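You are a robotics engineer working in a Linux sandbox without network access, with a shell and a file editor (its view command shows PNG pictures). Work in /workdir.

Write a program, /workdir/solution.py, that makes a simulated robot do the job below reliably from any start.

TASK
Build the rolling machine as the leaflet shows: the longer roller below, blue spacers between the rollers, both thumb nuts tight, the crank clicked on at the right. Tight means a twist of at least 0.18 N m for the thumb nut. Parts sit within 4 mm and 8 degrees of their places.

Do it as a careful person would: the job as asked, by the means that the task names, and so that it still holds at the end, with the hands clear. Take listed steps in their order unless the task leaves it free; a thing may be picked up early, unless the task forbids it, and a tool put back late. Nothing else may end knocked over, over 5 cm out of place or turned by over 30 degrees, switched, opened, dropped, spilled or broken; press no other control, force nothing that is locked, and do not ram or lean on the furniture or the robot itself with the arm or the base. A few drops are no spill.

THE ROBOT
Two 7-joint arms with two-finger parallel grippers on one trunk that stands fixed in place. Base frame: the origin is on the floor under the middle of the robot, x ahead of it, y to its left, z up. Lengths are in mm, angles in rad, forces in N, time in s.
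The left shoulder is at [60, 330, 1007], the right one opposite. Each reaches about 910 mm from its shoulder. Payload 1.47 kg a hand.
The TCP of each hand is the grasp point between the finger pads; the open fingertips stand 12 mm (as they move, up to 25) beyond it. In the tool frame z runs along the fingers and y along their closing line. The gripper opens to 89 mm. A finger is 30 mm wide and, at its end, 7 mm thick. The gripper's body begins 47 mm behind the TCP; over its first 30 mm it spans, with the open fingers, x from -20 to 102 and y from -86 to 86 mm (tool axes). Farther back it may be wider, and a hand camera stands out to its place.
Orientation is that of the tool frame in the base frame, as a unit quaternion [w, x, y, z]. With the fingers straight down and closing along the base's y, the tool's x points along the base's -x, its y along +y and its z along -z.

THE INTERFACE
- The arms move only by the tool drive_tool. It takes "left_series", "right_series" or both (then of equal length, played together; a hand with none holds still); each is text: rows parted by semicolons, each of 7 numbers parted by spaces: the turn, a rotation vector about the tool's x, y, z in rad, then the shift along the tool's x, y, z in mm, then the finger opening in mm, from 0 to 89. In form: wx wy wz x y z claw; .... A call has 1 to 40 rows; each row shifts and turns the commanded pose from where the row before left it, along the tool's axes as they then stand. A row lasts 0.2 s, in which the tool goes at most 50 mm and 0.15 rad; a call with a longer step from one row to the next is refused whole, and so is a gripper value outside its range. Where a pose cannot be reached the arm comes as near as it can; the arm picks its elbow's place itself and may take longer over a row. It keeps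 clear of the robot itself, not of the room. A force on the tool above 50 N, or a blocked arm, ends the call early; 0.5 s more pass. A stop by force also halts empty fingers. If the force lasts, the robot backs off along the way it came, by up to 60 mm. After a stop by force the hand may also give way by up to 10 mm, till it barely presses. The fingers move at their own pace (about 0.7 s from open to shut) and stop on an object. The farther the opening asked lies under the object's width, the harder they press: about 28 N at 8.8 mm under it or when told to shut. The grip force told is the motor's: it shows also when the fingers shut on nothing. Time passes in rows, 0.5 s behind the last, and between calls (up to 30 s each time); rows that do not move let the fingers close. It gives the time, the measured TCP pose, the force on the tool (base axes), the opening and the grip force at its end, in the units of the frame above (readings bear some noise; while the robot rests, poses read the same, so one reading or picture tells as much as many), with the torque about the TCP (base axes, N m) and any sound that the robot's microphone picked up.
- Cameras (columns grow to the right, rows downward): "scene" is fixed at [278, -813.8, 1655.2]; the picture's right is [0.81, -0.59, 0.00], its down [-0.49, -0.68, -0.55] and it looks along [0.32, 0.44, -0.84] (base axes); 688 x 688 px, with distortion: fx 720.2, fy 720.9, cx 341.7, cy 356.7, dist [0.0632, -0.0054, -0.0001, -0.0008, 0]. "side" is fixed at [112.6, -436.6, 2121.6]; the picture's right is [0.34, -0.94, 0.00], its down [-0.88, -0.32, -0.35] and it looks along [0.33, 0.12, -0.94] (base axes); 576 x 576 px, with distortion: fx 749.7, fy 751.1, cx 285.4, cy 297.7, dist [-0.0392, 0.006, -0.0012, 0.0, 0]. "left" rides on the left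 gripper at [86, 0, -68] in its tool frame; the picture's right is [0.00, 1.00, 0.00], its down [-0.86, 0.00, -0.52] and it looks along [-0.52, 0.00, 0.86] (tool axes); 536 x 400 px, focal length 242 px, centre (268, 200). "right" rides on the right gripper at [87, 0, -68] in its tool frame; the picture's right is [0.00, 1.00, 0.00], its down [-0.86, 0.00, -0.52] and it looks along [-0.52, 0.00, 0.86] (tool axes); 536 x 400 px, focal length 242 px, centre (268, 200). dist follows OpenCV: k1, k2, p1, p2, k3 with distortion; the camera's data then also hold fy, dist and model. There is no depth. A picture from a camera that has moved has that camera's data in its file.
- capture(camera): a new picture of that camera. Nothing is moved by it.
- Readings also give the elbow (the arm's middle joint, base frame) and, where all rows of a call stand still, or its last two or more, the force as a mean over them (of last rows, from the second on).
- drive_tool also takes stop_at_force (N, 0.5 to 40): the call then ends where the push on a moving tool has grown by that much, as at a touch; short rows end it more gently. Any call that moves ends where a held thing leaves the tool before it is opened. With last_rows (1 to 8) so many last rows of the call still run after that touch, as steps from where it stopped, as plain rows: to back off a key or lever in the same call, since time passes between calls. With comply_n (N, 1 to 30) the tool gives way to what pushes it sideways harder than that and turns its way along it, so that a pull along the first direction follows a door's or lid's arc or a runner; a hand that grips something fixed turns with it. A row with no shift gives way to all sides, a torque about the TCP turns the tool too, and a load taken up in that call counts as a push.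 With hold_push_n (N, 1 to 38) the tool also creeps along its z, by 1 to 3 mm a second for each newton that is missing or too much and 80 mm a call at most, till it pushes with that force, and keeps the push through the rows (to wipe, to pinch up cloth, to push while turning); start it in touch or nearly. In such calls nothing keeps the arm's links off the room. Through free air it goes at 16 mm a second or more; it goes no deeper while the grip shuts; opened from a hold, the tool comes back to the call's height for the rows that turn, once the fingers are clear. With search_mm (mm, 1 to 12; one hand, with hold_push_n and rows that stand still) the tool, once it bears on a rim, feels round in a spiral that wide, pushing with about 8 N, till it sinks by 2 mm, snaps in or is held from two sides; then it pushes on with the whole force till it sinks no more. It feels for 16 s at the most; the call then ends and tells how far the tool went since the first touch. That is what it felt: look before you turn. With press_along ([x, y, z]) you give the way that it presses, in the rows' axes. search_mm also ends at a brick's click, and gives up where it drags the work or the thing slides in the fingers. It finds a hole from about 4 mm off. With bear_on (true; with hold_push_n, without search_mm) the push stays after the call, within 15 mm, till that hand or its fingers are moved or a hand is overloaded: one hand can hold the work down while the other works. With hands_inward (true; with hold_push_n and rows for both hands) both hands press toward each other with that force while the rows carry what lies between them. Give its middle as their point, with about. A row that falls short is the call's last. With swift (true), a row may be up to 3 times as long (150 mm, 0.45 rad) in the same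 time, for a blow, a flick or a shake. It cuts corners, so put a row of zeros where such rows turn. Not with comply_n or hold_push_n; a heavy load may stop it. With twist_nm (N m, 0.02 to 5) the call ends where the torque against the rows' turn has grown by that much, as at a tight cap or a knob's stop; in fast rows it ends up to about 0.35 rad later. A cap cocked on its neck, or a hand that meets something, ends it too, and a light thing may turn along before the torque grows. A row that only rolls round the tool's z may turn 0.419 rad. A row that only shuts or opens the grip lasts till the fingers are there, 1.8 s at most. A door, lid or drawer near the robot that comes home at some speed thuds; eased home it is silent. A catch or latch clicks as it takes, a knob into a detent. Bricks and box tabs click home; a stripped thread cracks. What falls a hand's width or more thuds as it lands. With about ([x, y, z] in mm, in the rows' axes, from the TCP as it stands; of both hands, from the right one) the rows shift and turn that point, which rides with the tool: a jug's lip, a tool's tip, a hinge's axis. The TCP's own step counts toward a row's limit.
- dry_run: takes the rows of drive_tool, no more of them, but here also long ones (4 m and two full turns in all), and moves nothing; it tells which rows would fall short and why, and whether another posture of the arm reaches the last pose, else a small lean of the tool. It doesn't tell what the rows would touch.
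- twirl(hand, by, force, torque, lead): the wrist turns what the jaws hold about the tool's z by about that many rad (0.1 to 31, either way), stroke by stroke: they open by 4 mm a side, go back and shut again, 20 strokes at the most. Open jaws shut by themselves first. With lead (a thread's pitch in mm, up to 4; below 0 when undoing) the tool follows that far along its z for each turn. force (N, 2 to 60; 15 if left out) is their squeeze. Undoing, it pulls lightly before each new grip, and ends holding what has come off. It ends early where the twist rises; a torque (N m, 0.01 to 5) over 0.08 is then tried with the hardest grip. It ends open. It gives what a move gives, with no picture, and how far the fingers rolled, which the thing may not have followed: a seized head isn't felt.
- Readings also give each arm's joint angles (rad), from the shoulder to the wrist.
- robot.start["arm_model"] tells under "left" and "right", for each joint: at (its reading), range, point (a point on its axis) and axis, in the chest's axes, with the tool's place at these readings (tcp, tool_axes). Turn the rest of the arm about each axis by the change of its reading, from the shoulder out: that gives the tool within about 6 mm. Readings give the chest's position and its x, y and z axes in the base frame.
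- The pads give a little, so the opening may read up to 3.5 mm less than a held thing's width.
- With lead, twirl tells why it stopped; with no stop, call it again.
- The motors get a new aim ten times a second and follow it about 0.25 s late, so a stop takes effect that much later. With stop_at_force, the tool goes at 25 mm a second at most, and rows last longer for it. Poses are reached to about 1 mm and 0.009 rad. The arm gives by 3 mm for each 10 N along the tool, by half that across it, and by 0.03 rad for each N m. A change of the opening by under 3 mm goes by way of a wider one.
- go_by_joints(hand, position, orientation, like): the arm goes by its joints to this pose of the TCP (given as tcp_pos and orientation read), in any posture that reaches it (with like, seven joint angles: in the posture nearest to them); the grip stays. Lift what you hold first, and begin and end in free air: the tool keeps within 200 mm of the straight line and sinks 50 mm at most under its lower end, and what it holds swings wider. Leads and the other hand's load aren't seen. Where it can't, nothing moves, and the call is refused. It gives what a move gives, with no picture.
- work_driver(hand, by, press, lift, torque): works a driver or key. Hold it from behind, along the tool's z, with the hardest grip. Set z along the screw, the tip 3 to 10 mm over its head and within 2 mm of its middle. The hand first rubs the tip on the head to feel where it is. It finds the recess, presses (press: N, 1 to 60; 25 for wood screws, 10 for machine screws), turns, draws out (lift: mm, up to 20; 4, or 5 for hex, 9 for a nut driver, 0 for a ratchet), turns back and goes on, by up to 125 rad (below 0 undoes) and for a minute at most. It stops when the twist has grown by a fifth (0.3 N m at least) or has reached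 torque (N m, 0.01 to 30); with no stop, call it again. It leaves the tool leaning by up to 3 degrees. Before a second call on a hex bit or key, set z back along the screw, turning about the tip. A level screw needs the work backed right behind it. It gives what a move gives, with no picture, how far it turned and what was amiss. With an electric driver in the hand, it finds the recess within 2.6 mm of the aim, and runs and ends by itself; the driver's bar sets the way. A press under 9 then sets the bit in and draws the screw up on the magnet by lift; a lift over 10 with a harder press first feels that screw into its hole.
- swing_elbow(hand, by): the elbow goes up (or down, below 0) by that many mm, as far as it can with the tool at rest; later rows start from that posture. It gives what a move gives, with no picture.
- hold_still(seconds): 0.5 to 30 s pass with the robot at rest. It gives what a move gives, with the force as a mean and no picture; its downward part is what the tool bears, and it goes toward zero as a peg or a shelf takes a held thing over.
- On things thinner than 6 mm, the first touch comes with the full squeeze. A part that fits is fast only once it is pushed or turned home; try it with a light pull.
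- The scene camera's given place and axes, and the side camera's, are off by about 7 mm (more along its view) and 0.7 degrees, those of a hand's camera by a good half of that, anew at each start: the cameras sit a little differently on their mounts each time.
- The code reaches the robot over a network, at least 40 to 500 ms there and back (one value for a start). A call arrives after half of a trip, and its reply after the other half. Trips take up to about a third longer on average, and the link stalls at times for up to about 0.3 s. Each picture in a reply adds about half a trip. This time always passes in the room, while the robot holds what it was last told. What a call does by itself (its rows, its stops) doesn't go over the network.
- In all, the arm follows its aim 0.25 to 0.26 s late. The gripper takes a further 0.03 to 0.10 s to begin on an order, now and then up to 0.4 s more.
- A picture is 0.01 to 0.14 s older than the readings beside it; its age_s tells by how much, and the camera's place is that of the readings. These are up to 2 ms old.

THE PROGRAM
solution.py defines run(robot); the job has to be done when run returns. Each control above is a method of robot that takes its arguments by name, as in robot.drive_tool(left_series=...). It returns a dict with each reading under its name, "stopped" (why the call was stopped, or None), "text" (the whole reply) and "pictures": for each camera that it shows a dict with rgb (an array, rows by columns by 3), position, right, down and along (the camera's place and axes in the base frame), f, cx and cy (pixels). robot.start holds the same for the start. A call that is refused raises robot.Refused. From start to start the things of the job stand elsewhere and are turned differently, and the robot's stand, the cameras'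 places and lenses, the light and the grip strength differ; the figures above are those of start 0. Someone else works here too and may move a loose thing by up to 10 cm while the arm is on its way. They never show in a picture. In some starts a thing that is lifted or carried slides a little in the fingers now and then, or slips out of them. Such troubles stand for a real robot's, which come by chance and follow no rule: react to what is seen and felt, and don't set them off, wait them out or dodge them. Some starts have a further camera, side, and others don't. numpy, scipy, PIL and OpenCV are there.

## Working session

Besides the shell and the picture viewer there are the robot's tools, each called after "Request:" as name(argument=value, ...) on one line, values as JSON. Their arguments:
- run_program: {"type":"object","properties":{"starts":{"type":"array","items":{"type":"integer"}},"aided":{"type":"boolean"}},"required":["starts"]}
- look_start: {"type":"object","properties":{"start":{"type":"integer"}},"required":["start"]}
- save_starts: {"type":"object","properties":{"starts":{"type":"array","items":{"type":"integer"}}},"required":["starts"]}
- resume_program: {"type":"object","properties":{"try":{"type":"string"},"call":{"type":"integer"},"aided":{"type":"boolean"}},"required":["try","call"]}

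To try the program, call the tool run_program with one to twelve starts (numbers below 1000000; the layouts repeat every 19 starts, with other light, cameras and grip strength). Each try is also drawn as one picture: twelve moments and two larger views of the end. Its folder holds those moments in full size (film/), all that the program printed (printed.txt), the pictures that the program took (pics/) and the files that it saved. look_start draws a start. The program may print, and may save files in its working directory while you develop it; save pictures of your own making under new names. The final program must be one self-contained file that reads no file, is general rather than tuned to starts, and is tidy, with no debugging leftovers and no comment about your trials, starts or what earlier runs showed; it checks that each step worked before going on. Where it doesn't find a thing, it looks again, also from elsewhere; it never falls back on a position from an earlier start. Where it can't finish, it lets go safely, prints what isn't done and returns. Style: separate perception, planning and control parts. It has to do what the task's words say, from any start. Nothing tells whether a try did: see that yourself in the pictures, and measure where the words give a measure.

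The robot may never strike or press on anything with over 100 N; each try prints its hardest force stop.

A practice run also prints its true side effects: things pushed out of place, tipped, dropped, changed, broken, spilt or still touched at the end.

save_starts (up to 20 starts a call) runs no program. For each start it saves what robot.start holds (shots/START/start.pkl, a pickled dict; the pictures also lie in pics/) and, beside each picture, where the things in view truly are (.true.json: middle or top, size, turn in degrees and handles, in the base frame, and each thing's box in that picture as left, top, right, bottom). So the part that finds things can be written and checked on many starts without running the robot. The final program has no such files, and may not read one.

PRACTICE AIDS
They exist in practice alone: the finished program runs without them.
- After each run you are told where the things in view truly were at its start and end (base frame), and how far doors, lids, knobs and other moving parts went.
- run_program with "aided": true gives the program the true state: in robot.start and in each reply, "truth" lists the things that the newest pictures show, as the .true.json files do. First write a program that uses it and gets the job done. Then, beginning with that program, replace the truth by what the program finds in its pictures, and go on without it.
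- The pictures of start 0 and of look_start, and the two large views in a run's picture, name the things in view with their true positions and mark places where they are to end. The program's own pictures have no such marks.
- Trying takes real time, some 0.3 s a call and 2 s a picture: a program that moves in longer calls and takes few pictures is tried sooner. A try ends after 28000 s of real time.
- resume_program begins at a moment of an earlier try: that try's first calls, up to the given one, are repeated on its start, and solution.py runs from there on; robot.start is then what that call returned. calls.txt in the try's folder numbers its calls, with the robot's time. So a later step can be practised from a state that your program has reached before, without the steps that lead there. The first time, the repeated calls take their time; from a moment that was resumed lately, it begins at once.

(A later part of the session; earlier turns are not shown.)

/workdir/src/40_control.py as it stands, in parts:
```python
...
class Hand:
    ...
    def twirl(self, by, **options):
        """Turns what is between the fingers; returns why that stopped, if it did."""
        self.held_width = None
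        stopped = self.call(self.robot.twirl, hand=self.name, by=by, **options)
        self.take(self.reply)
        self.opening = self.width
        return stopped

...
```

Request:
resume_program(try="028_start109", call=304, aided=true)

```text
start 109: the program crashed; ended at 800 s after 1 calls; force stops 0; side effects: none; picture: runs/029_start109/film.png
truly, at the start (base frame, mm): drive roller middle [486.0, -83.0, 762.0], turned 173.0 degrees; plain roller middle [556.0, -83.0, 762.0], turned 173.0 degrees; bridge plate middle [635.0, -93.0, 764.0], turned -97.0 degrees; feed plate middle [729.0, -105.0, 768.0], turned -97.0 degrees; gap spacer middle [520.0, -440.0, 747.0], turned -9.0 degrees; pressure block middle [699.0, -354.0, 749.0], turned -162.0 degrees; gap spacer middle [459.0, -574.0, 747.0], turned -126.0 degrees; pressure block middle [516.0, -370.0, 749.0], turned 178.0 degrees; crank middle [690.0, -454.0, 761.0], turned -83.0 degrees; thumb nut middle [475.0, -497.0, 747.0], turned -111.0 degrees; thumb nut middle [552.0, -532.0, 747.0], turned 30.0 degrees
truly, at the end (base frame, mm): drive roller middle [610.0, -310.0, 810.0], turned -180.0 degrees; plain roller middle [609.0, -300.0, 840.0], turned 0.0 degrees; bridge plate middle [610.0, -301.0, 871.0], turned -90.0 degrees; feed plate middle [729.0, -105.0, 768.0], turned -97.0 degrees; gap spacer middle [610.0, -383.0, 825.0], turned 90.0 degrees; pressure block middle [610.0, -383.0, 856.0], turned -90.0 degrees; gap spacer middle [610.0, -217.0, 825.0], turned -90.0 degrees; pressure block middle [610.0, -217.0, 856.0], turned -91.0 degrees; crank middle [690.0, -454.0, 761.0], turned -83.0 degrees; thumb nut middle [629.0, -217.0, 882.0], turned 134.0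 degrees; thumb nut middle [591.0, -383.0, 882.0], turned -132.0 degrees; parts rack middle [617.0, -91.0, 750.0], turned -97.0 degrees; leaflet middle [916.0, -263.0, 873.0], turned -87.0 degrees; roof spot middle [410.0, 275.0, 746.0], turned -90.0 degrees; roof spot middle [410.0, 215.0, 746.0], turned -90.0 degrees; roof spot middle [470.0, 275.0, 746.0], turned -90.0 degrees
stopped: the twist at the wrist rose to the torque asked for
time: 799.8
right_tcp_pos: [591.2, -382.9, 910.0]
right_orientation: [0.001, -0.519, 0.854, 0.004]
right_contact_force: [-0.5, -1.2, 0.2]
right_mean force: [-0.12, -0.07, -0.1]
right_torque: [0.0, 0.01, -0.03]
right_gripper_width: 42.4
right_gripper_force: 0.0
right_joint angles: [0.138, 0.276, -0.264, 1.869, 0.093, 1.011, 1.883]
right_elbow: [189.0, -327.0, 1275.5]
fingers rolled: 6.859
strokes: 6
stopped: the twist at the wrist rose to the torque asked for
{'name': 'thumb nut', 'centre': [629.0, -217.0, 882.0], 'size': [28.0, 28.0, 14.0], 'yaw': 134.0, 'tilt': 0, 'foot_top_z': [875.0, 889.0]}
{'name': 'thumb nut', 'centre': [591.0, -383.0, 882.0], 'size': [28.0, 28.0, 14.0], 'yaw': -132.0, 'tilt': 0, 'foot_top_z': [875.0, 889.0]}
probe only
```

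Request:
resume_program(try="028_start109", call=314, aided=true)

```text
start 109: the program crashed; ended at 834 s after 1 calls; force stops 0; side effects: none; picture: runs/030_start109/film.png
truly, at the start (base frame, mm): drive roller middle [486.0, -83.0, 762.0], turned 173.0 degrees; plain roller middle [556.0, -83.0, 762.0], turned 173.0 degrees; bridge plate middle [635.0, -93.0, 764.0], turned -97.0 degrees; feed plate middle [729.0, -105.0, 768.0], turned -97.0 degrees; gap spacer middle [520.0, -440.0, 747.0], turned -9.0 degrees; pressure block middle [699.0, -354.0, 749.0], turned -162.0 degrees; gap spacer middle [459.0, -574.0, 747.0], turned -126.0 degrees; pressure block middle [516.0, -370.0, 749.0], turned 178.0 degrees; crank middle [690.0, -454.0, 761.0], turned -83.0 degrees; thumb nut middle [475.0, -497.0, 747.0], turned -111.0 degrees; thumb nut middle [552.0, -532.0, 747.0], turned 30.0 degrees
truly, at the end (base frame, mm): drive roller middle [610.0, -310.0, 810.0], turned -180.0 degrees; plain roller middle [609.0, -300.0, 840.0], turned 0.0 degrees; bridge plate middle [610.0, -301.0, 871.0], turned -90.0 degrees; feed plate middle [729.0, -105.0, 768.0], turned -97.0 degrees; gap spacer middle [610.0, -383.0, 825.0], turned 90.0 degrees; pressure block middle [610.0, -383.0, 856.0], turned -90.0 degrees; gap spacer middle [610.0, -217.0, 825.0], turned -90.0 degrees; pressure block middle [610.0, -217.0, 856.0], turned -91.0 degrees; crank middle [690.0, -454.0, 761.0], turned -83.0 degrees; thumb nut middle [629.0, -217.0, 882.0], turned 134.0 degrees; thumb nut middle [591.0, -383.0, 882.0], turned -140.0 degrees; parts rack middle [617.0, -91.0, 750.0], turned -97.0 degrees; leaflet middle [916.0, -263.0, 873.0],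 turned -87.0 degrees; roof spot middle [410.0, 275.0, 746.0], turned -90.0 degrees; roof spot middle [410.0, 215.0, 746.0], turned -90.0 degrees; roof spot middle [470.0, 275.0, 746.0], turned -90.0 degrees
stopped: the twist at the wrist rose to the torque asked for
time: 833.6
right_tcp_pos: [589.1, -383.0, 902.7]
right_orientation: [0.0, 0.999, -0.041, -0.003]
right_contact_force: [-0.5, -1.2, 0.2]
right_mean force: [-0.09, -0.09, -0.11]
right_torque: [0.0, 0.01, -0.03]
right_gripper_width: 41.2
right_gripper_force: 0.0
right_joint angles: [-0.045, 0.272, -0.059, 1.885, 0.019, 0.993, -0.031]
right_elbow: [189.0, -340.0, 1275.5]
fingers rolled: 0.035
strokes: 2
stopped: the twist at the wrist rose to the torque asked for
{'name': 'thumb nut', 'centre': [629.0, -217.0, 882.0], 'size': [28.0, 28.0, 14.0], 'yaw': 134.0, 'tilt': 0, 'foot_top_z': [875.0, 889.0]}
{'name': 'thumb nut', 'centre': [591.0, -383.0, 882.0], 'size': [28.0, 28.0, 14.0], 'yaw': -140.0, 'tilt': 0, 'foot_top_z': [875.0, 889.0]}
probe only
```

```bash
cd /workdir; cp old/solution_final_028.py solution.py; md5sum solution.py
```

```text
de14b0f57a3fadf6be30c58313f70aff  solution.py
```

Request:
run_program(starts=[112,113,114,115,116,117,118])

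```text
start 112: the program ran to its end; ended at 847 s after 367 calls; force stops 0; side effects: none; picture: runs/031_start112/film.png
truly, at the start (base frame, mm): drive roller middle [411.0, -62.0, 762.0], turned 170.0 degrees; plain roller middle [482.0, -65.0, 762.0], turned 170.0 degrees; bridge plate middle [560.0, -78.0, 764.0], turned -100.0 degrees; feed plate middle [653.0, -94.0, 768.0], turned -100.0 degrees; gap spacer middle [476.0, -397.0, 747.0], turned -5.0 degrees; pressure block middle [407.0, -356.0, 749.0], turned -142.0 degrees; gap spacer middle [541.0, -502.0, 747.0], turned -53.0 degrees; pressure block middle [711.0, -240.0, 749.0], turned -141.0 degrees; crank middle [739.0, -508.0, 761.0], turned -90.0 degrees; thumb nut middle [538.0, -551.0, 747.0], turned -20.0 degrees; thumb nut middle [427.0, -581.0, 747.0], turned -119.0 degrees; parts rack middle [542.0, -75.0, 750.0], turned -100.0 degrees; roof spot middle [410.0, 155.0, 746.0], turned -90.0 degrees; roof spot middle [470.0, 155.0, 746.0], turned -90.0 degrees; chimney middle [555.0, 148.0, 771.0], turned -90.0 degrees; roof spot middle [410.0, 215.0, 746.0], turned -90.0 degrees
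truly, at the end (base frame, mm): drive roller middle [611.0, -308.0, 810.0], turned -180.0 degrees; plain roller middle [609.0, -299.0, 840.0], turned 0.0 degrees; bridge plate middle [610.0, -301.0, 871.0], turned -90.0 degrees; feed plate middle [557.0, -299.0, 826.0], turned -90.0 degrees; gap spacer middle [610.0, -383.0, 825.0], turned 90.0 degrees; pressure block middle [610.0, -217.0, 856.0], turned -90.0 degrees; gap spacer middle [610.0, -217.0, 825.0], turned -90.0 degrees; pressure block middle [610.0, -383.0, 856.0], turned -90.0 degrees; crank middle [610.0, -417.0, 789.0], turned 180.0 degrees; thumb nut middle [591.0, -383.0, 882.0], turned -20.0 degrees; thumb nut middle [629.0, -217.0, 882.0], turned -122.0 degrees; roof spot middle [410.0, 275.0, 746.0], turned -90.0 degrees; roof spot middle [410.0, 215.0, 746.0], turned -90.0 degrees; roof spot middle [470.0, 275.0, 746.0], turned -90.0 degrees; roof spot middle [470.0, 215.0, 746.0], turned -90.0 degrees; roof spot middle [410.0, 155.0, 746.0], turned -90.0 degrees
The machine is built.

start 113: the program ran to its end; ended at 953 s after 422 calls; force stops 0; side effects: none; picture: runs/031_start113/film.png
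truly, at the start (base frame, mm): drive roller middle [430.0, -16.0, 762.0], turned 164.0 degrees; plain roller middle [500.0, -26.0, 762.0], turned 164.0 degrees; bridge plate middle [576.0, -47.0, 764.0], turned -106.0 degrees; feed plate middle [668.0, -72.0, 768.0], turned -106.0 degrees; gap spacer middle [358.0, -320.0, 747.0], turned -125.0 degrees; pressure block middle [699.0, -564.0, 749.0], turned -5.0 degrees; gap spacer middle [438.0, -376.0, 747.0], turned -41.0 degrees; pressure block middle [607.0, -504.0, 749.0], turned 71.0 degrees; crank middle [639.0, -432.0, 761.0], turned -162.0 degrees; thumb nut middle [410.0, -464.0, 747.0], turned -83.0 degrees; thumb nut middle [502.0, -528.0, 747.0], turned -54.0 degrees; parts rack middle [559.0, -42.0, 750.0], turned -106.0 degrees
truly, at the end (base frame, mm): drive roller middle [560.0, -258.0, 810.0], turned -180.0 degrees; plain roller middle [559.0, -249.0, 840.0], turned 0.0 degrees; bridge plate middle [561.0, -251.0, 871.0], turned -90.0 degrees; feed plate middle [508.0, -250.0, 826.0], turned -90.0 degrees; gap spacer middle [560.0, -167.0, 825.0], turned -90.0 degrees; pressure block middle [560.0, -167.0, 856.0], turned 90.0 degrees; gap spacer middle [560.0, -333.0, 825.0], turned 90.0 degrees; pressure block middle [560.0, -333.0, 856.0], turned 90.0 degrees; crank middle [560.0, -367.0, 789.0], turned 180.0 degrees; thumb nut middle [579.0, -167.0, 882.0], turned -53.0 degrees; thumb nut middle [541.0, -333.0, 882.0], turned -53.0 degrees; roof spot middle [360.0, 325.0, 746.0], turned -90.0 degrees; roof spot middle [360.0, 265.0, 746.0], turned -90.0 degrees; roof spot middle [420.0, 325.0, 746.0], turned -90.0 degrees; roof spot middle [420.0, 265.0, 746.0], turned -90.0 degrees;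 roof spot middle [360.0, 205.0, 746.0], turned -90.0 degrees
The right spacer: it has slid in the fingers.
The machine is built.

start 114: the program ran to its end; ended at 822 s after 349 calls; force stops 0; side effects: none; picture: runs/031_start114/film.png
truly, at the start (base frame, mm): drive roller middle [466.0, -67.0, 762.0], turned 168.0 degrees; plain roller middle [537.0, -72.0, 762.0], turned 168.0 degrees; bridge plate middle [614.0, -89.0, 764.0], turned -102.0 degrees; feed plate middle [707.0, -109.0, 768.0], turned -102.0 degrees; gap spacer middle [472.0, -472.0, 747.0], turned -122.0 degrees; pressure block middle [677.0, -565.0, 749.0], turned 69.0 degrees; gap spacer middle [533.0, -530.0, 747.0], turned -67.0 degrees; pressure block middle [588.0, -504.0, 749.0], turned 180.0 degrees; crank middle [770.0, -568.0, 761.0], turned 136.0 degrees; thumb nut middle [428.0, -659.0, 747.0], turned -89.0 degrees; thumb nut middle [554.0, -575.0, 747.0], turned -61.0 degrees
truly, at the end (base frame, mm): drive roller middle [610.0, -308.0, 810.0], turned 180.0 degrees; plain roller middle [610.0, -299.0, 840.0], turned 0.0 degrees; bridge plate middle [610.0, -300.0, 871.0], turned -90.0 degrees; feed plate middle [558.0, -300.0, 826.0], turned -90.0 degrees; gap spacer middle [610.0, -383.0, 825.0], turned -90.0 degrees; pressure block middle [610.0, -217.0, 857.0], turned 90.0 degrees; gap spacer middle [610.0, -217.0, 825.0], turned -90.0 degrees; pressure block middle [610.0, -383.0, 857.0], turned -91.0 degrees; crank middle [609.0, -417.0, 789.0], turned 180.0 degrees; thumb nut middle [629.0, -217.0, 882.0], turned -88.0 degrees; thumb nut middle [591.0, -383.0, 882.0], turned -63.0 degrees; roof spot middle [410.0, 275.0, 746.0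], turned -90.0 degrees; roof spot middle [410.0, 215.0, 746.0], turned -90.0 degrees; roof spot middle [470.0, 275.0, 746.0], turned -90.0 degrees; roof spot middle [470.0, 215.0, 746.0], turned -90.0 degrees; roof spot middle [410.0, 155.0, 746.0], turned -90.0 degrees
The machine is built.

start 115: the program ran to its end; ended at 868 s after 343 calls; force stops 0; side effects: none; picture: runs/031_start115/film.png
truly, at the start (base frame, mm): drive roller middle [503.0, -32.0, 762.0], turned 171.0 degrees; plain roller middle [573.0, -34.0, 762.0], turned 171.0 degrees; bridge plate middle [651.0, -47.0, 764.0], turned -99.0 degrees; feed plate middle [745.0, -62.0, 768.0], turned -99.0 degrees; gap spacer middle [462.0, -512.0, 747.0], turned -121.0 degrees; pressure block middle [526.0, -431.0, 749.0], turned 23.0 degrees; gap spacer middle [407.0, -522.0, 747.0], turned -120.0 degrees; pressure block middle [765.0, -356.0, 749.0], turned -143.0 degrees; crank middle [614.0, -555.0, 761.0], turned 139.0 degrees; thumb nut middle [539.0, -478.0, 747.0], turned -73.0 degrees; thumb nut middle [538.0, -602.0, 747.0], turned -175.0 degrees; chimney middle [555.0, 148.0, 771.0], turned -90.0 degrees; roof spot middle [470.0, 155.0, 746.0], turned -90.0 degrees; parts rack middle [634.0, -44.0, 750.0], turned -99.0 degrees; roof spot middle [410.0, 155.0, 746.0], turned -90.0 degrees; window panel middle [565.0, 179.0, 767.0], turned -90.0 degrees
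truly, at the end (base frame, mm): drive roller middle [610.0, -308.0, 810.0], turned -180.0 degrees; plain roller middle [610.0, -300.0, 840.0], turned 0.0 degrees; bridge plate middle [611.0, -300.0, 871.0], turned -90.0 degrees; feed plate middle [556.0, -300.0, 826.0], turned -90.0 degrees; gap spacer middle [610.0, -383.0, 825.0], turned -90.0 degrees; pressure block middle [610.0, -383.0, 856.0], turned 90.0 degrees; gap spacer middle [610.0, -217.0, 825.0], turned -90.0 degrees; pressure block middle [610.0, -217.0, 856.0], turned -90.0 degrees; crank middle [610.0, -417.0, 789.0], turned 180.0 degrees; thumb nut middle [591.0, -383.0, 882.0], turned 116.0 degrees; thumb nut middle [629.0, -217.0, 882.0], turned -175.0 degrees; roof spot middle [410.0, 275.0, 746.0], turned -90.0 degrees; roof spot middle [410.0, 215.0, 746.0], turned -90.0 degrees; roof spot middle [470.0, 275.0, 746.0], turned -90.0 degrees; roof spot middle [470.0, 215.0, 746.0], turned -90.0 degrees; roof spot middle [410.0, 155.0, 746.0], turned -90.0 degrees
The machine is built.

start 116: the program ran to its end; ended at 1127 s after 452 calls; force stops 0; side effects: none; picture: runs/031_start116/film.png
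truly, at the start (base frame, mm): drive roller middle [329.0, -52.0, 762.0], turned -167.0 degrees; plain roller middle [395.0, -27.0, 762.0], turned -167.0 degrees; bridge plate middle [472.0, -9.0, 764.0], turned -77.0 degrees; feed plate middle [565.0, 12.0, 768.0], turned -77.0 degrees; gap spacer middle [382.0, -331.0, 747.0], turned -106.0 degrees; pressure block middle [330.0, -258.0, 749.0], turned 68.0 degrees; gap spacer middle [457.0, -400.0, 747.0], turned 37.0 degrees; pressure block middle [383.0, -433.0, 749.0], turned -23.0 degrees; crank middle [521.0, -411.0, 761.0], turned -73.0 degrees; thumb nut middle [313.0, -571.0, 747.0], turned 119.0 degrees; thumb nut middle [454.0, -496.0, 747.0], turned -94.0 degrees; parts rack middle [455.0, -13.0, 750.0], turned -77.0 degrees; chimney middle [455.0, 198.0, 771.0], turned -90.0 degrees; roof spot middle [370.0, 205.0, 746.0], turned -90.0 degrees; roof spot middle [310.0, 205.0, 746.0], turned -90.0 degrees; window panel middle [465.0, 229.0, 767.0], turned -90.0 degrees
truly, at the end (base frame, mm): drive roller middle [510.0, -258.0, 810.0], turned 180.0 degrees; plain roller middle [509.0, -250.0, 840.0], turned 0.0 degrees; bridge plate middle [510.0, -250.0, 871.0], turned -90.0 degrees; feed plate middle [458.0, -250.0, 826.0], turned -90.0 degrees; gap spacer middle [510.0, -167.0, 825.0], turned 90.0 degrees; pressure block middle [510.0, -167.0, 856.0], turned 90.0 degrees; gap spacer middle [510.0, -333.0, 825.0], turned -90.0 degrees; pressure block middle [510.0, -333.0, 856.0], turned -90.0 degrees; crank middle [510.0, -367.0, 789.0], turned 177.0 degrees; thumb nut middle [529.0, -167.0, 882.0], turned 138.0 degrees; thumb nut middle [491.0, -333.0, 882.0], turned -98.0 degrees; door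 panel middle [465.0, 329.0, 776.0], turned -90.0 degrees; roof spot middle [310.0, 265.0, 746.0], turned -90.0 degrees; roof spot middle [370.0, 325.0, 746.0], turned -90.0 degrees; roof spot middle [370.0, 265.0, 746.0], turned -90.0 degrees; chimney middle [455.0, 198.0, 771.0], turned -90.0 degrees
The left thumb nut: it slipped out of the fingers.
The crank: it slipped out of the fingers.
The machine is built.

start 117: the program ran to its end; ended at 824 s after 360 calls; force stops 0; side effects: none; picture: runs/031_start117/film.png
truly, at the start (base frame, mm): drive roller middle [436.0, -70.0, 762.0], turned -164.0 degrees; plain roller middle [500.0, -42.0, 762.0], turned -164.0 degrees; bridge plate middle [577.0, -20.0, 764.0], turned -74.0 degrees; feed plate middle [668.0, 6.0, 768.0], turned -74.0 degrees; gap spacer middle [406.0, -420.0, 747.0], turned 63.0 degrees; pressure block middle [552.0, -453.0, 749.0], turned -47.0 degrees; gap spacer middle [343.0, -515.0, 747.0], turned -124.0 degrees; pressure block middle [548.0, -535.0, 749.0], turned 131.0 degrees; crank middle [692.0, -443.0, 761.0], turned -120.0 degrees; thumb nut middle [472.0, -496.0, 747.0], turned -94.0 degrees; thumb nut middle [460.0, -543.0, 747.0], turned -101.0 degrees; parts rack middle [560.0, -25.0, 750.0], turned -74.0 degrees; chimney middle [505.0, 148.0, 771.0], turned -90.0 degrees; roof spot middle [360.0, 155.0, 746.0], turned -90.0 degrees; roof spot middle [420.0, 155.0, 746.0], turned -90.0 degrees; window panel middle [515.0, 179.0, 767.0], turned -90.0 degrees
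truly, at the end (base frame, mm): drive roller middle [560.0, -308.0, 810.0], turned 180.0 degrees; plain roller middle [559.0, -301.0, 840.0], turned 0.0 degrees; bridge plate middle [561.0, -301.0, 871.0], turned -90.0 degrees; feed plate middle [507.0, -300.0, 826.0], turned -90.0 degrees; gap spacer middle [560.0, -383.0, 825.0], turned 90.0 degrees; pressure block middle [560.0, -383.0, 857.0], turned 90.0 degrees; gap spacer middle [560.0, -217.0, 825.0], turned -90.0 degrees; pressure block middle [560.0, -217.0, 857.0], turned 90.0 degrees; crank middle [560.0, -417.0, 789.0], turned 179.0 degrees; thumb nut middle [579.0, -217.0, 882.0], turned -39.0 degrees; thumb nut middle [541.0, -383.0, 882.0], turned -98.0 degrees; roof spot middle [360.0, 275.0, 746.0], turned -90.0 degrees; roof spot middle [360.0, 215.0, 746.0], turned -90.0 degrees; roof spot middle [420.0, 275.0, 746.0], turned -90.0 degrees; door panel middle [515.0, 279.0, 776.0], turned -90.0 degrees; roof spot middle [420.0, 215.0, 746.0], turned -90.0 degrees
The machine is built.

start 118: the program ran to its end; ended at 987 s after 400 calls; force stops 0; side effects: none; picture: runs/031_start118/film.png
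truly, at the start (base frame, mm): drive roller middle [533.0, 8.0, 762.0], turned -179.0 degrees; plain roller middle [603.0, 19.0, 762.0], turned -179.0 degrees; bridge plate middle [682.0, 21.0, 764.0], turned -89.0 degrees; feed plate middle [777.0, 23.0, 768.0], turned -89.0 degrees; gap spacer middle [493.0, -349.0, 747.0], turned -40.0 degrees; pressure block middle [682.0, -521.0, 749.0], turned 132.0 degrees; gap spacer middle [517.0, -495.0, 747.0], turned -107.0 degrees; pressure block middle [608.0, -530.0, 749.0], turned 0.0 degrees; crank middle [780.0, -467.0, 761.0], turned -97.0 degrees; thumb nut middle [591.0, -592.0, 747.0], turned -77.0 degrees; thumb nut middle [607.0, -443.0, 747.0], turned -97.0 degrees; parts rack middle [664.0, 21.0, 750.0], turned -89.0 degrees; chimney middle [605.0, 198.0, 771.0], turned -90.0 degrees; roof spot middle [460.0, 205.0, 746.0], turned -90.0 degrees; roof spot middle [520.0, 205.0, 746.0], turned -90.0 degrees; window panel middle [615.0, 229.0, 767.0], turned -90.0 degrees
truly, at the end (base frame, mm): drive roller middle [660.0, -258.0, 810.0], turned 180.0 degrees; plain roller middle [660.0, -251.0, 840.0], turned 180.0 degrees; bridge plate middle [660.0, -250.0, 871.0], turned -90.0 degrees; feed plate middle [607.0, -250.0, 826.0], turned -90.0 degrees; gap spacer middle [660.0, -167.0, 825.0], turned -90.0 degrees; pressure block middle [660.0, -333.0, 857.0], turned 90.0 degrees; gap spacer middle [660.0, -333.0, 825.0], turned -90.0 degrees; pressure block middle [660.0, -167.0, 856.0], turned 90.0 degrees; crank middle [659.0, -367.0, 789.0], turned 180.0 degrees; thumb nut middle [679.0, -167.0, 882.0], turned -78.0 degrees; thumb nut middle [641.0, -333.0, 882.0], turned -130.0 degrees; roof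 spot middle [460.0, 325.0, 746.0], turned -90.0 degrees; roof spot middle [460.0, 265.0, 746.0], turned -90.0 degrees; roof spot middle [460.0, 205.0, 746.0], turned -90.0 degrees; roof spot middle [520.0, 325.0, 746.0], turned -90.0 degrees; roof spot middle [520.0, 265.0, 746.0], turned -90.0 degrees
The right spacer: it slipped out of the fingers.
The right pressure block: none is known that can be taken.
The machine is built.
```

```bash
cd /workdir; cat > solution.py <<'EOF'
def run(robot):
    def yaw():
        r = robot.capture(camera="right")
        return [t["yaw"] for t in r.get("truth", []) if t["name"] == "thumb nut" and t["centre"][1] < -350]
    base = robot.hold_still(seconds=1)["right_torque"][2]
    print("free", base, yaw())
    robot.drive_tool(right_series="0 0 0 -1.9 0 2 41; 0 0 0 0 0 0 0; 0 0 0 0 0 0 0; 0 0 0 0 0 0 0")
    for i in range(14):
        r = robot.drive_tool(right_series="0 0 0.006 0 0 0 0; 0 0 0 0 0 0 0; 0 0 0 0 0 0 0")
        print(i, "twist", round(r["right_torque"][2] - base, 3), "nut yaw", yaw())
        if abs(r["right_torque"][2] - base) > 0.33:
            break
    raise SystemExit("probe only")
EOF
```

```text
(no output)
```

Request:
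resume_program(try="028_start109", call=314, aided=true)

```text
start 109: the program crashed; ended at 859 s after 31 calls; force stops 0; side effects: roller nut1 is still touched; picture: runs/032_start109/film.png
truly, at the start (base frame, mm): drive roller middle [486.0, -83.0, 762.0], turned 173.0 degrees; plain roller middle [556.0, -83.0, 762.0], turned 173.0 degrees; bridge plate middle [635.0, -93.0, 764.0], turned -97.0 degrees; feed plate middle [729.0, -105.0, 768.0], turned -97.0 degrees; gap spacer middle [520.0, -440.0, 747.0], turned -9.0 degrees; pressure block middle [699.0, -354.0, 749.0], turned -162.0 degrees; gap spacer middle [459.0, -574.0, 747.0], turned -126.0 degrees; pressure block middle [516.0, -370.0, 749.0], turned 178.0 degrees; crank middle [690.0, -454.0, 761.0], turned -83.0 degrees; thumb nut middle [475.0, -497.0, 747.0], turned -111.0 degrees; thumb nut middle [552.0, -532.0, 747.0], turned 30.0 degrees
truly, at the end (base frame, mm): drive roller middle [610.0, -310.0, 810.0], turned -180.0 degrees; plain roller middle [609.0, -300.0, 840.0], turned 0.0 degrees; bridge plate middle [610.0, -301.0, 871.0], turned -90.0 degrees; feed plate middle [729.0, -105.0, 768.0], turned -97.0 degrees; gap spacer middle [610.0, -383.0, 825.0], turned 90.0 degrees; pressure block middle [610.0, -383.0, 856.0], turned -90.0 degrees; gap spacer middle [610.0, -217.0, 825.0], turned -90.0 degrees; pressure block middle [610.0, -217.0, 856.0], turned -91.0 degrees; crank middle [690.0, -454.0, 761.0], turned -83.0 degrees; thumb nut middle [629.0, -217.0, 882.0], turned 134.0 degrees; thumb nut middle [591.0, -383.0, 882.0], turned -142.0 degrees; parts rack middle [617.0, -91.0, 750.0], turned -97.0 degrees; leaflet middle [916.0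, -263.0, 873.0], turned -87.0 degrees; roof spot middle [410.0, 275.0, 746.0], turned -90.0 degrees; roof spot middle [410.0, 215.0, 746.0], turned -90.0 degrees; roof spot middle [470.0, 275.0, 746.0], turned -90.0 degrees
free -0.04 [-140.0]
0 twist 0.18 nut yaw [-140.0]
1 twist -0.03 nut yaw [-140.0]
2 twist 0.31 nut yaw [-140.0]
3 twist 0.13 nut yaw [-140.0]
4 twist -0.04 nut yaw [-140.0]
5 twist 0.1 nut yaw [-140.0]
6 twist 0.29 nut yaw [-141.0]
7 twist 0.25 nut yaw [-141.0]
8 twist 0.32 nut yaw [-141.0]
9 twist 0.18 nut yaw [-141.0]
10 twist 0.18 nut yaw [-142.0]
11 twist 0.28 nut yaw [-142.0]
12 twist 0.22 nut yaw [-142.0]
13 twist 0.17 nut yaw [-142.0]
probe only
```

```bash
cd /workdir; cp old/solution_final_028.py solution.py; md5sum solution.py runs/031_start118/solution.py runs/027_start100/solution.py; grep -n "truth\|open(\|pickle\|imwrite\|np.load\|np.save" solution.py | grep -v "hand.open\|self.open\|def open"; grep -n "^import\|^from" solution.py; for d in runs/027_* runs/028_* runs/031_*; do echo "$d: $(tr '\n' '|' < $d/printed.txt)"; done
```

```text
de14b0f57a3fadf6be30c58313f70aff  solution.py
de14b0f57a3fadf6be30c58313f70aff  runs/031_start118/solution.py
de14b0f57a3fadf6be30c58313f70aff  runs/027_start100/solution.py
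8:import functools
9:import itertools
10:from dataclasses import dataclass, field, replace
12:import cv2
13:import numpy as np
14:from scipy.spatial import ConvexHull, KDTree
15:from scipy.spatial.transform import Rotation, Slerp
16:from scipy.stats import theilslopes
runs/027_start100: The crank: it slipped out of the fingers.|The machine is built.|
runs/027_start101: The machine is built.|
runs/027_start102: The machine is built.|
runs/027_start103: The machine is built.|
runs/027_start104: The right spacer: it has slid in the fingers.|The feed plate: it slipped out of the fingers.|The machine is built.|
runs/027_start105: The machine is built.|
runs/028_start106: The machine is built.|
runs/028_start107: The right pressure block: none is known that can be taken.|The machine is built.|
runs/028_start108: The right spacer: it has slid in the fingers.|The machine is built.|
runs/028_start109: The right thumb nut: it doesn't get tight.|The machine is built.|
runs/028_start110: The machine is built.|
runs/028_start111: The machine is built.|
runs/031_start112: The machine is built.|
runs/031_start113: The right spacer: it has slid in the fingers.|The machine is built.|
runs/031_start114: The machine is built.|
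runs/031_start115: The machine is built.|
runs/031_start116: The left thumb nut: it slipped out of the fingers.|The crank: it slipped out of the fingers.|The machine is built.|
runs/031_start117: The machine is built.|
runs/031_start118: The right spacer: it slipped out of the fingers.|The right pressure block: none is known that can be taken.|The machine is built.|
```

View /workdir/runs/031_start116/film.png

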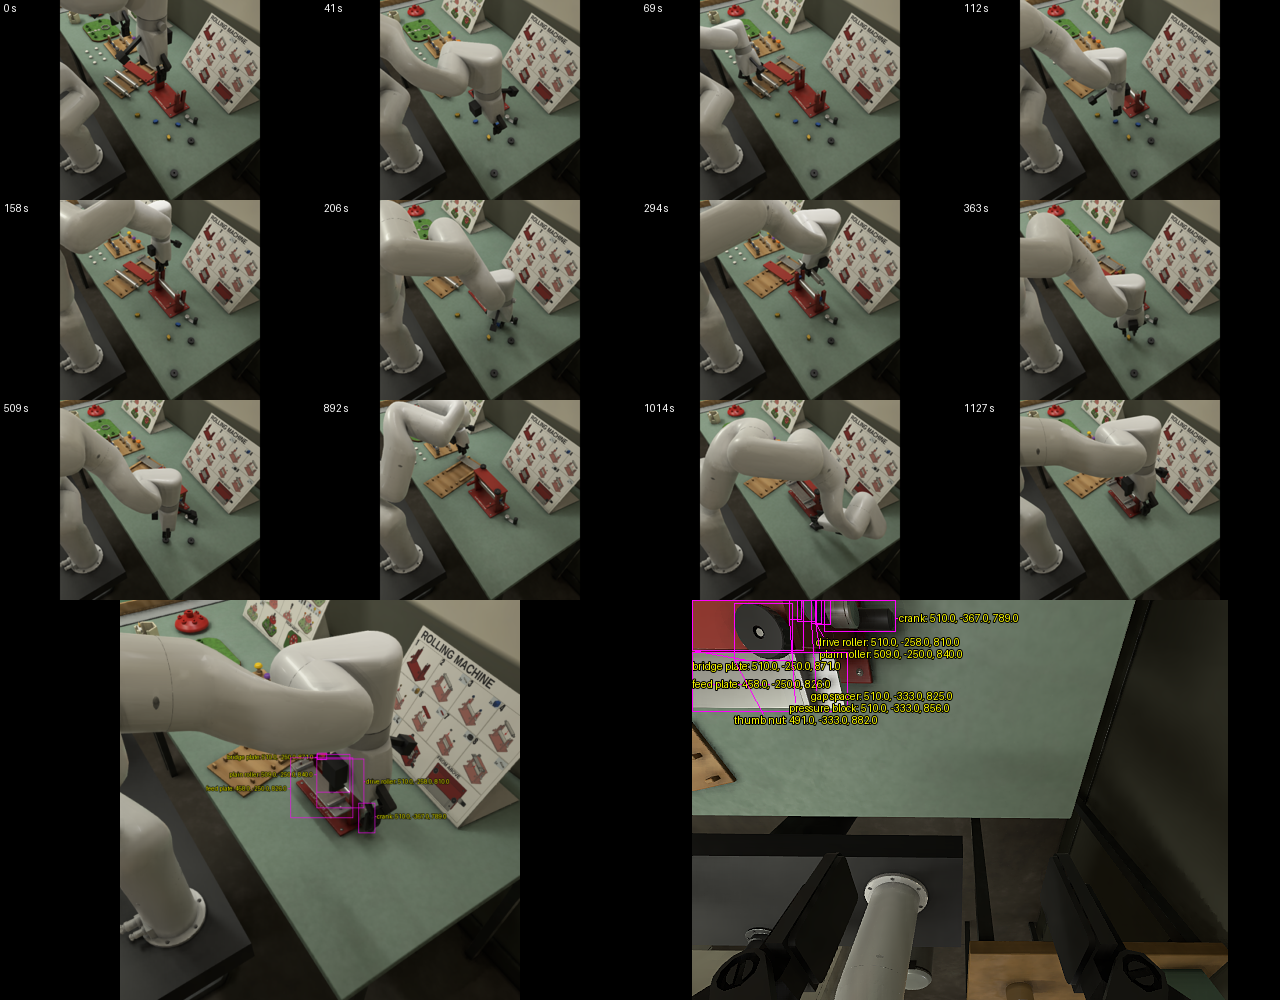

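```bash
cd /workdir; cat dev/stages.py; cat dev/mk.sh; grep -n "thumb nut" solution.py; sed -n '/^def seat(/,/^def /p' solution.py; sed -n '/^def targets/,/^def /p' solution.py; for d in runs/02[3-6]_*; do echo == $d; grep -i "stage\|twirl\|yaw" $d/printed.txt | head -30 | cut -c1-200; done
```

```text
# ---- development only: records the nut's true angle at its seat and after the usual tightening ----
def _yaw(self):
    p = self.hand.pose[:3, 3]
    T = [t for t in self.robot.capture(camera='right')['truth'] if t['name'] == 'thumb nut' and np.linalg.norm(np.array(t['centre'][:2]) - p[:2]) < 20]
    return (T[0]['yaw'], T[0]['centre'][2]) if T else None
_tighten = Builder.tighten
def _stages(self):
    hand, self.held = self.hand, None
    for _ in range(8):
        stopped = hand.twirl(31, lead=NUT_PITCH, torque=0.05)
        if stopped and _yaw(self)[1] < 882.5: break
    print('seat', _yaw(self), stopped)
    _tighten(self)
    print('  tightened', _yaw(self), hand.reply['fingers rolled'], hand.reply['strokes'], hand.reply['stopped'])
    for torque in (0.2, 0.27):
        stopped = hand.twirl(4, lead=NUT_PITCH, torque=torque)
        print(' ', torque, _yaw(self), hand.reply['fingers rolled'], hand.reply['strokes'], '' if 'asked for' in stopped else stopped or 'NO STOP', hand.sounds)
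Builder.tighten = _stages
STEPS = STEPS[:9]
#!/bin/sh
cd /workdir && cat src/*.py dev/hook.py "$@" > solution.py && python3 -c "import ast;ast.parse(open('solution.py').read())" && wc -l solution.py
120:HEIGHTS = {"spacer": 14, "pressure block": 18, "thumb nut": 14}
129:    "thumb nut": [rod(2, 13.7, 4, HEIGHTS["thumb nut"], 0.8), rod(2, 7, 0, 5, 0.5)],
143:                 "bridge plate": (0, 0, BRIDGE_SEAT), "thumb nut": (end * STUD_X, end * POST_Y, BRIDGE_SEAT + 8),
149:    turns = {"drive roller": [0], "crank": [0], "thumb nut": range(0, 360, 30)}.get(kind, (0, 180))
158:    elif kind == "thumb nut":
244:             "thumb nut": "black", "drive roller": "grey", "plain roller": "grey", "feed plate": "grey"}
573:    yaw = 0 if part.kind == "thumb nut" and part.flat else 15
677:        if kind == "thumb nut" and len(ways) > 1 and part.flat and shows_collar(views, part) == part.upright:
849:        if part.kind == "thumb nut" and part.kind in self.tumbled and seen.upright and shows_collar([view], seen):
994:GRIP_DEPTHS = {"spacer": 8, "pressure block": 11, "thumb nut": 11}
1672:         ("thumb nut", LEFT), ("thumb nut", RIGHT), ("feed plate", 0), ("crank", 0))
1800:        fasten = {"spacer": self.drop_in, "pressure block": self.drop_in, "thumb nut": self.screw_on,
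1822:        elif kind == "thumb nut":
1846:        lifts = (0, 5, 10) if kind == "thumb nut" else (0,)
def seat(kind, end):
    """The part's place in the frame's axes; `end` tells the post, where there are two of a kind."""
    if kind == "crank":
        return pose((0, -STUB_ROOT, LOWER_AXIS), np.array([-Z, X, -Y]).T)
    return pose({"drive roller": (0, 0, LOWER_AXIS), "plain roller": (0, 0, UPPER_AXIS),
                 "spacer": (0, end * POST_Y, LOWER_AXIS + 8), "pressure block": (0, end * POST_Y, UPPER_AXIS + 8),
                 "bridge plate": (0, 0, BRIDGE_SEAT), "thumb nut": (end * STUD_X, end * POST_Y, BRIDGE_SEAT + 8),
                 "feed plate": (PIN_X, 0, LEDGE_TOP)}[kind])


def symmetries(kind):
== runs/023_start26
== runs/023_start29
== runs/024_start29
== runs/024_start38
== runs/024_start39
== runs/024_start40
== runs/025_start29
== runs/025_start39
== runs/026_start2
== runs/026_start5
```

```bash
cd /workdir; cat > dev/p_nut.py <<'EOF'
import numpy as np
def run(robot):
    def yaw():
        r = robot.capture(camera="right")
        p = np.array(r["right_tcp_pos"]) if "right_tcp_pos" in r else np.array(robot.start["right_tcp_pos"])
        return [(t["yaw"], t["centre"][2]) for t in r.get("truth", []) if t["name"] == "thumb nut"
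                and np.linalg.norm(np.array(t["centre"][:2]) - p[:2]) < 20]
    def twists(n):
        return np.array([robot.hold_still(seconds=0.5)["right_torque"][2] for _ in range(n)])
    t = twists(12)
    print("free", t, t.mean().round(3), yaw())
    r = robot.twirl(hand="right", by=-1.2, lead=-1.5, force=40)
    print("undone", yaw(), r["stopped"], r["right_tcp_pos"], r["right_gripper_width"])
    for torque in (0.05, 0.1, 0.14, 0.18, 0.18, 0.22, 0.27, 0.27, 0.32, 0.36, 0.4, 0.5):
        r = robot.twirl(hand="right", by=3, lead=1.5, torque=torque)
        print(torque, yaw(), r["fingers rolled"], r["strokes"], r["right_tcp_pos"], r["stopped"], r.get("sound"))
    raise SystemExit("probe only")
EOF
cp dev/p_nut.py solution.py
```

```text
(no output)
```

Request:
resume_program(try="028_start109", call=314, aided=true)

```text
start 109: the program crashed; ended at 1066 s after 39 calls; force stops 0; side effects: none; picture: runs/033_start109/film.png
truly, at the start (base frame, mm): drive roller middle [486.0, -83.0, 762.0], turned 173.0 degrees; plain roller middle [556.0, -83.0, 762.0], turned 173.0 degrees; bridge plate middle [635.0, -93.0, 764.0], turned -97.0 degrees; feed plate middle [729.0, -105.0, 768.0], turned -97.0 degrees; gap spacer middle [520.0, -440.0, 747.0], turned -9.0 degrees; pressure block middle [699.0, -354.0, 749.0], turned -162.0 degrees; gap spacer middle [459.0, -574.0, 747.0], turned -126.0 degrees; pressure block middle [516.0, -370.0, 749.0], turned 178.0 degrees; crank middle [690.0, -454.0, 761.0], turned -83.0 degrees; thumb nut middle [475.0, -497.0, 747.0], turned -111.0 degrees; thumb nut middle [552.0, -532.0, 747.0], turned 30.0 degrees
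truly, at the end (base frame, mm): drive roller middle [610.0, -310.0, 810.0], turned -180.0 degrees; plain roller middle [609.0, -300.0, 840.0], turned 0.0 degrees; bridge plate middle [610.0, -301.0, 871.0], turned -90.0 degrees; feed plate middle [729.0, -105.0, 768.0], turned -97.0 degrees; gap spacer middle [610.0, -383.0, 825.0], turned 90.0 degrees; pressure block middle [610.0, -383.0, 856.0], turned -90.0 degrees; gap spacer middle [610.0, -217.0, 825.0], turned -90.0 degrees; pressure block middle [610.0, -217.0, 856.0], turned -91.0 degrees; crank middle [690.0, -454.0, 761.0], turned -83.0 degrees; thumb nut middle [629.0, -217.0, 882.0], turned 134.0 degrees; thumb nut middle [591.0, -383.0, 882.0], turned -156.0 degrees; parts rack middle [617.0, -91.0, 750.0], turned -97.0 degrees; leaflet middle [916.0, -263.0, 873.0], turned -87.0 degrees; roof spot middle [410.0, 275.0, 746.0], turned -90.0 degrees; roof spot middle [410.0, 215.0, 746.0], turned -90.0 degrees; roof spot middle [470.0, 275.0, 746.0], turned -90.0 degrees
free [-0.04 -0.02  0.02 -0.03 -0.03 -0.01 -0.02 -0.02 -0.02 -0.01  0.02  0.  ] -0.013 [(-140.0, 882.0)]
undone [(-71.0, 882.0)] None [590.2, -384.9, 903.0] 41.2
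0.05 [(-101.0, 882.0)] 0.471 2 [590.4, -383.7, 902.9] the twist at the wrist rose to the torque asked for None
0.1 [(-122.0, 882.0)] 0.192 2 [590.2, -383.6, 902.9] the twist at the wrist rose to the torque asked for None
0.14 [(-129.0, 882.0)] 0.017 2 [590.1, -383.5, 903.0] the twist at the wrist rose to the torque asked for None
0.18 [(-133.0, 882.0)] 0.017 2 [590.0, -383.5, 903.0] the twist at the wrist rose to the torque asked for None
0.18 [(-139.0, 882.0)] 0.017 2 [590.2, -383.3, 903.0] the twist at the wrist rose to the torque asked for None
0.22 [(-142.0, 882.0)] 0.035 2 [590.7, -383.1, 902.7] the twist at the wrist rose to the torque asked for None
0.27 [(-147.0, 882.0)] 0.017 2 [591.0, -383.0, 902.8] the twist at the wrist rose to the torque asked for None
0.27 [(-148.0, 882.0)] 0.017 2 [591.0, -383.1, 902.8] the twist at the wrist rose to the torque asked for None
0.32 [(-149.0, 882.0)] 1.065 4 [590.1, -383.0, 902.8] the twist at the wrist rose to the torque asked for None
0.36 [(-152.0, 882.0)] 3.002 3 [590.6, -384.0, 902.4] None None
0.4 [(-155.0, 882.0)] 3.002 5 [592.0, -382.6, 902.7] None None
0.5 [(-156.0, 882.0)] 3.002 4 [592.5, -382.1, 902.9] None None
probe only
```

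```bash
cd /workdir; cp old/solution_final_028.py solution.py; sed -n '/^class Hand/,/^class [A-Z]/p' solution.py
```

```text
class Hand:
    """Moves of one arm.

    Rows count from the commanded pose, which isn't told, and the joints stick and slip around it.
    So `aim` estimates it from the rows sent and the poses read, with `doubt` as its variance.
    """
    STICKING = 0.4

    def __init__(self, robot, name):
        self.robot, self.name = robot, name
        self.opening = OPEN
        self.held_width = None
        self.sounds = ""
        self.take(robot.start)

    def reading(self, key):
        return self.reply[f"{self.name}_{key}"]

    @property
    def pose(self):
        w, x, y, z = self.reading("orientation")
        return pose(self.reading("tcp_pos"), Rotation.from_quat([x, y, z, w]).as_matrix())

    @property
    def width(self):
        return self.reading("gripper_width")

    @property
    def angles(self):
        return np.array(self.reading("joint angles"))

    def take(self, reply):
        """Takes the reply of a call after which the commanded pose is known from the reading alone."""
        self.reply = reply
        self.aim, self.doubt = self.pose, self.STICKING ** 2

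    def call(self, control, **arguments):
        """Works one of the robot's controls and checks that nothing was lost; returns why it stopped, if it did."""
        try:
            self.reply = control(**arguments)
        except self.robot.Refused as refusal:
            self.take(self.reply)
            raise Refusal("the arm refused a move") from refusal
        self.sounds += str(self.reply.get("heard") or "")
        stopped = self.reply["stopped"] or ""
        if self.held_width and (self.width < 0.5 * self.held_width or "left the tool" in stopped):
            self.held_width = None
            self.take(self.reply)
            raise Mishap("it slipped out of the fingers")
        return stopped

    def drive(self, rows, **options):
        """Plays rows of turn and shift; False if they were cut short."""
        texts = [" ".join(f"{value:.5f}" for value in (*row, self.opening)) for row in rows]
        for first in range(0, len(texts), 40):
            series = {f"{self.name}_series": "; ".join(texts[first:first + 40])}
            if self.call(self.robot.drive_tool, **series, **options):
                self.take(self.reply)
                return False
        return True

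    def move(self, *goals, step=45.0, **options):
        """Goes through the poses on straight lines, `step` mm to a row at most; False if it was cut short."""
        rows = []
        for goal in goals:
            spin, shift = rotation_vector(inverse(self.aim) @ goal), goal[:3, 3] - self.aim[:3, 3]
            count = int(max(np.linalg.norm(shift) / step, np.linalg.norm(spin) / 0.145)) + 1
            for number in range(count):
                axes = self.aim[:3, :3] @ Rotation.from_rotvec(spin * number / count).as_matrix()
                rows.append(np.r_[spin, axes.T @ shift] / count)
            self.aim = goal
            self.doubt += (0.008 * np.linalg.norm(shift)) ** 2 + (3 * np.linalg.norm(spin)) ** 2 + 0.01
        if not self.drive(rows, **options):
            return False
        miss = inverse(self.aim) @ self.pose
        gain = 1.0 if np.linalg.norm(miss[:3, 3]) > 3 else self.doubt / (self.doubt + self.STICKING ** 2)
        self.aim = nudged(self.aim, gain * np.r_[miss[:3, 3], rotation_vector(miss)])
        self.doubt = gain * self.STICKING ** 2
        return True

    def go(self, goal, force=8.0):
        """Goes slowly to a pose near things, and expects no touch; a single stop may be the arm's own jolt."""
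        if not any(self.move(goal, step=10, stop_at_force=force) for _ in range(2)):
            raise Mishap("the hand met something")

    def settle(self, goal, rounds=4):
        """Goes to a near pose as exactly as the arm can."""
        for _ in range(rounds):
            self.go(goal)
            distance, angle = difference(self.pose, goal)
            if distance < 0.5 and angle < 0.3 and self.doubt < 0.08:
                break
        if difference(self.pose, goal)[0] > 3:
            raise Mishap("the arm doesn't get there")

    def feel(self, by, force, step=2.0):
        """Goes by the given shift or till a touch; returns how far it went."""
        start = self.aim[:3, 3]
        self.move(shifted(self.aim, by), step=step, stop_at_force=force)
        return (self.pose[:3, 3] - start) @ by / np.linalg.norm(by)

    def search(self, direction, force, radius):
        """Presses along the direction and feels round for the hole; returns how far it went."""
        start = self.pose
        along = (direction @ start[:3, :3]).tolist()
        self.drive([np.zeros(6)] * 3, hold_push_n=force, search_mm=radius, press_along=along)
        self.take(self.reply)
        return (self.pose[:3, 3] - start[:3, 3]) @ direction

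    def open(self, opening):
        self.opening, self.held_width = opening, None
        self.drive([np.zeros(6)])

    def grip(self, width, slack=2.5):
        """Shuts the fingers; True if they stop on something of about that width."""
        self.open(0.0)
        if abs(self.width - width) < slack:
            self.held_width = self.width
        return self.held_width is not None

    def twirl(self, by, **options):
        """Turns what is between the fingers; returns why that stopped, if it did."""
        self.held_width = None
        stopped = self.call(self.robot.twirl, hand=self.name, by=by, **options)
        self.take(self.reply)
        self.opening = self.width
        return stopped

    def swing(self, goal, angles):
        """Goes by the joints, into the posture nearest to the angles; False if the arm finds no way there."""
        x, y, z, w = Rotation.from_matrix(goal[:3, :3]).as_quat().tolist()
        try:
            self.call(self.robot.go_by_joints, hand=self.name, position=goal[:3, 3].tolist(),
                      orientation=[w, x, y, z], like=angles.tolist())
        except Refusal:
            return False
        self.take(self.reply)
        return True

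    def picture(self):
        return self.robot.capture(camera=self.name)["pictures"][self.name]


OVER_THE_WORKSPACE = ((540, -440, 1120), (560, -120, 1120), (460, -280, 1120), (660, -280, 1120))
# Viewpoints: the camera's place from the foot of the frame or part, and the hand's side and tilt.
ROUND_THE_FRAME = (((0, 40, 280), 90, 10), ((60, 0, 270), 0, 0), ((-30, 0, 280), 0, 30), ((0, -20, 280), -90, 25),
                   ((0, -170, 240), -90, -15), ((-130, -70, 240), -150, -15))
OVER_THE_TABLE = (((-60, -340, 310), -90, 25), ((10, -230, 300), 0, 30), ((-90, -230, 300), 0, 5),
                  ((-90, 0, 300), 0, 5), ((-70, 215, 290), 0, 5), ((10, 215, 290), 0, 25), ((80, 0, 320), 0, 20))
ROUND_A_PART = (((0, -110, 135), -90, -5), ((0, 0, 170), -45, 30), ((110, 0, 135), 0, -5))


class Handler:
```

```bash
cd /workdir; cat > dev/p_nut2.py <<'EOF'
import numpy as np
def run(robot):
    def yaw():
        r = robot.capture(camera="right")
        p = np.array(robot.start["right_tcp_pos"])
        return [t["yaw"] for t in r.get("truth", []) if t["name"] == "thumb nut"
                and np.linalg.norm(np.array(t["centre"][:2]) - p[:2]) < 20]
    def twists(n):
        return np.array([robot.hold_still(seconds=0.5)["right_torque"][2] for _ in range(n)])
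    r = robot.hold_still(seconds=3)
    print([k for k in r if k.startswith("right") or not k.startswith("left")])
    print("3 s holds", [robot.hold_still(seconds=3)["right_torque"][2] for _ in range(6)])
    r = robot.twirl(hand="right", by=-0.8, lead=-1.5, force=40)
    print("undone", yaw(), r["stopped"], r["right_tcp_pos"], r["right_gripper_width"])
    r = robot.drive_tool(right_series="0 0 0 0 0 0 0")
    print("gripped", r["right_gripper_width"], r["right_gripper_force"], r["right_contact_force"], twists(6), yaw())
    for i in range(18):
        r = robot.drive_tool(right_series="0 0 0.04 0 0 0 0; 0 0 0.04 0 0 0 0")
        t = np.r_[r["right_torque"][2], twists(5)]
        print(i, yaw(), t, t.mean().round(3), r["right_contact_force"], r["right_gripper_width"], r.get("heard"))
    raise SystemExit("probe only")
EOF
cp dev/p_nut2.py solution.py
```

```text
(no output)
```

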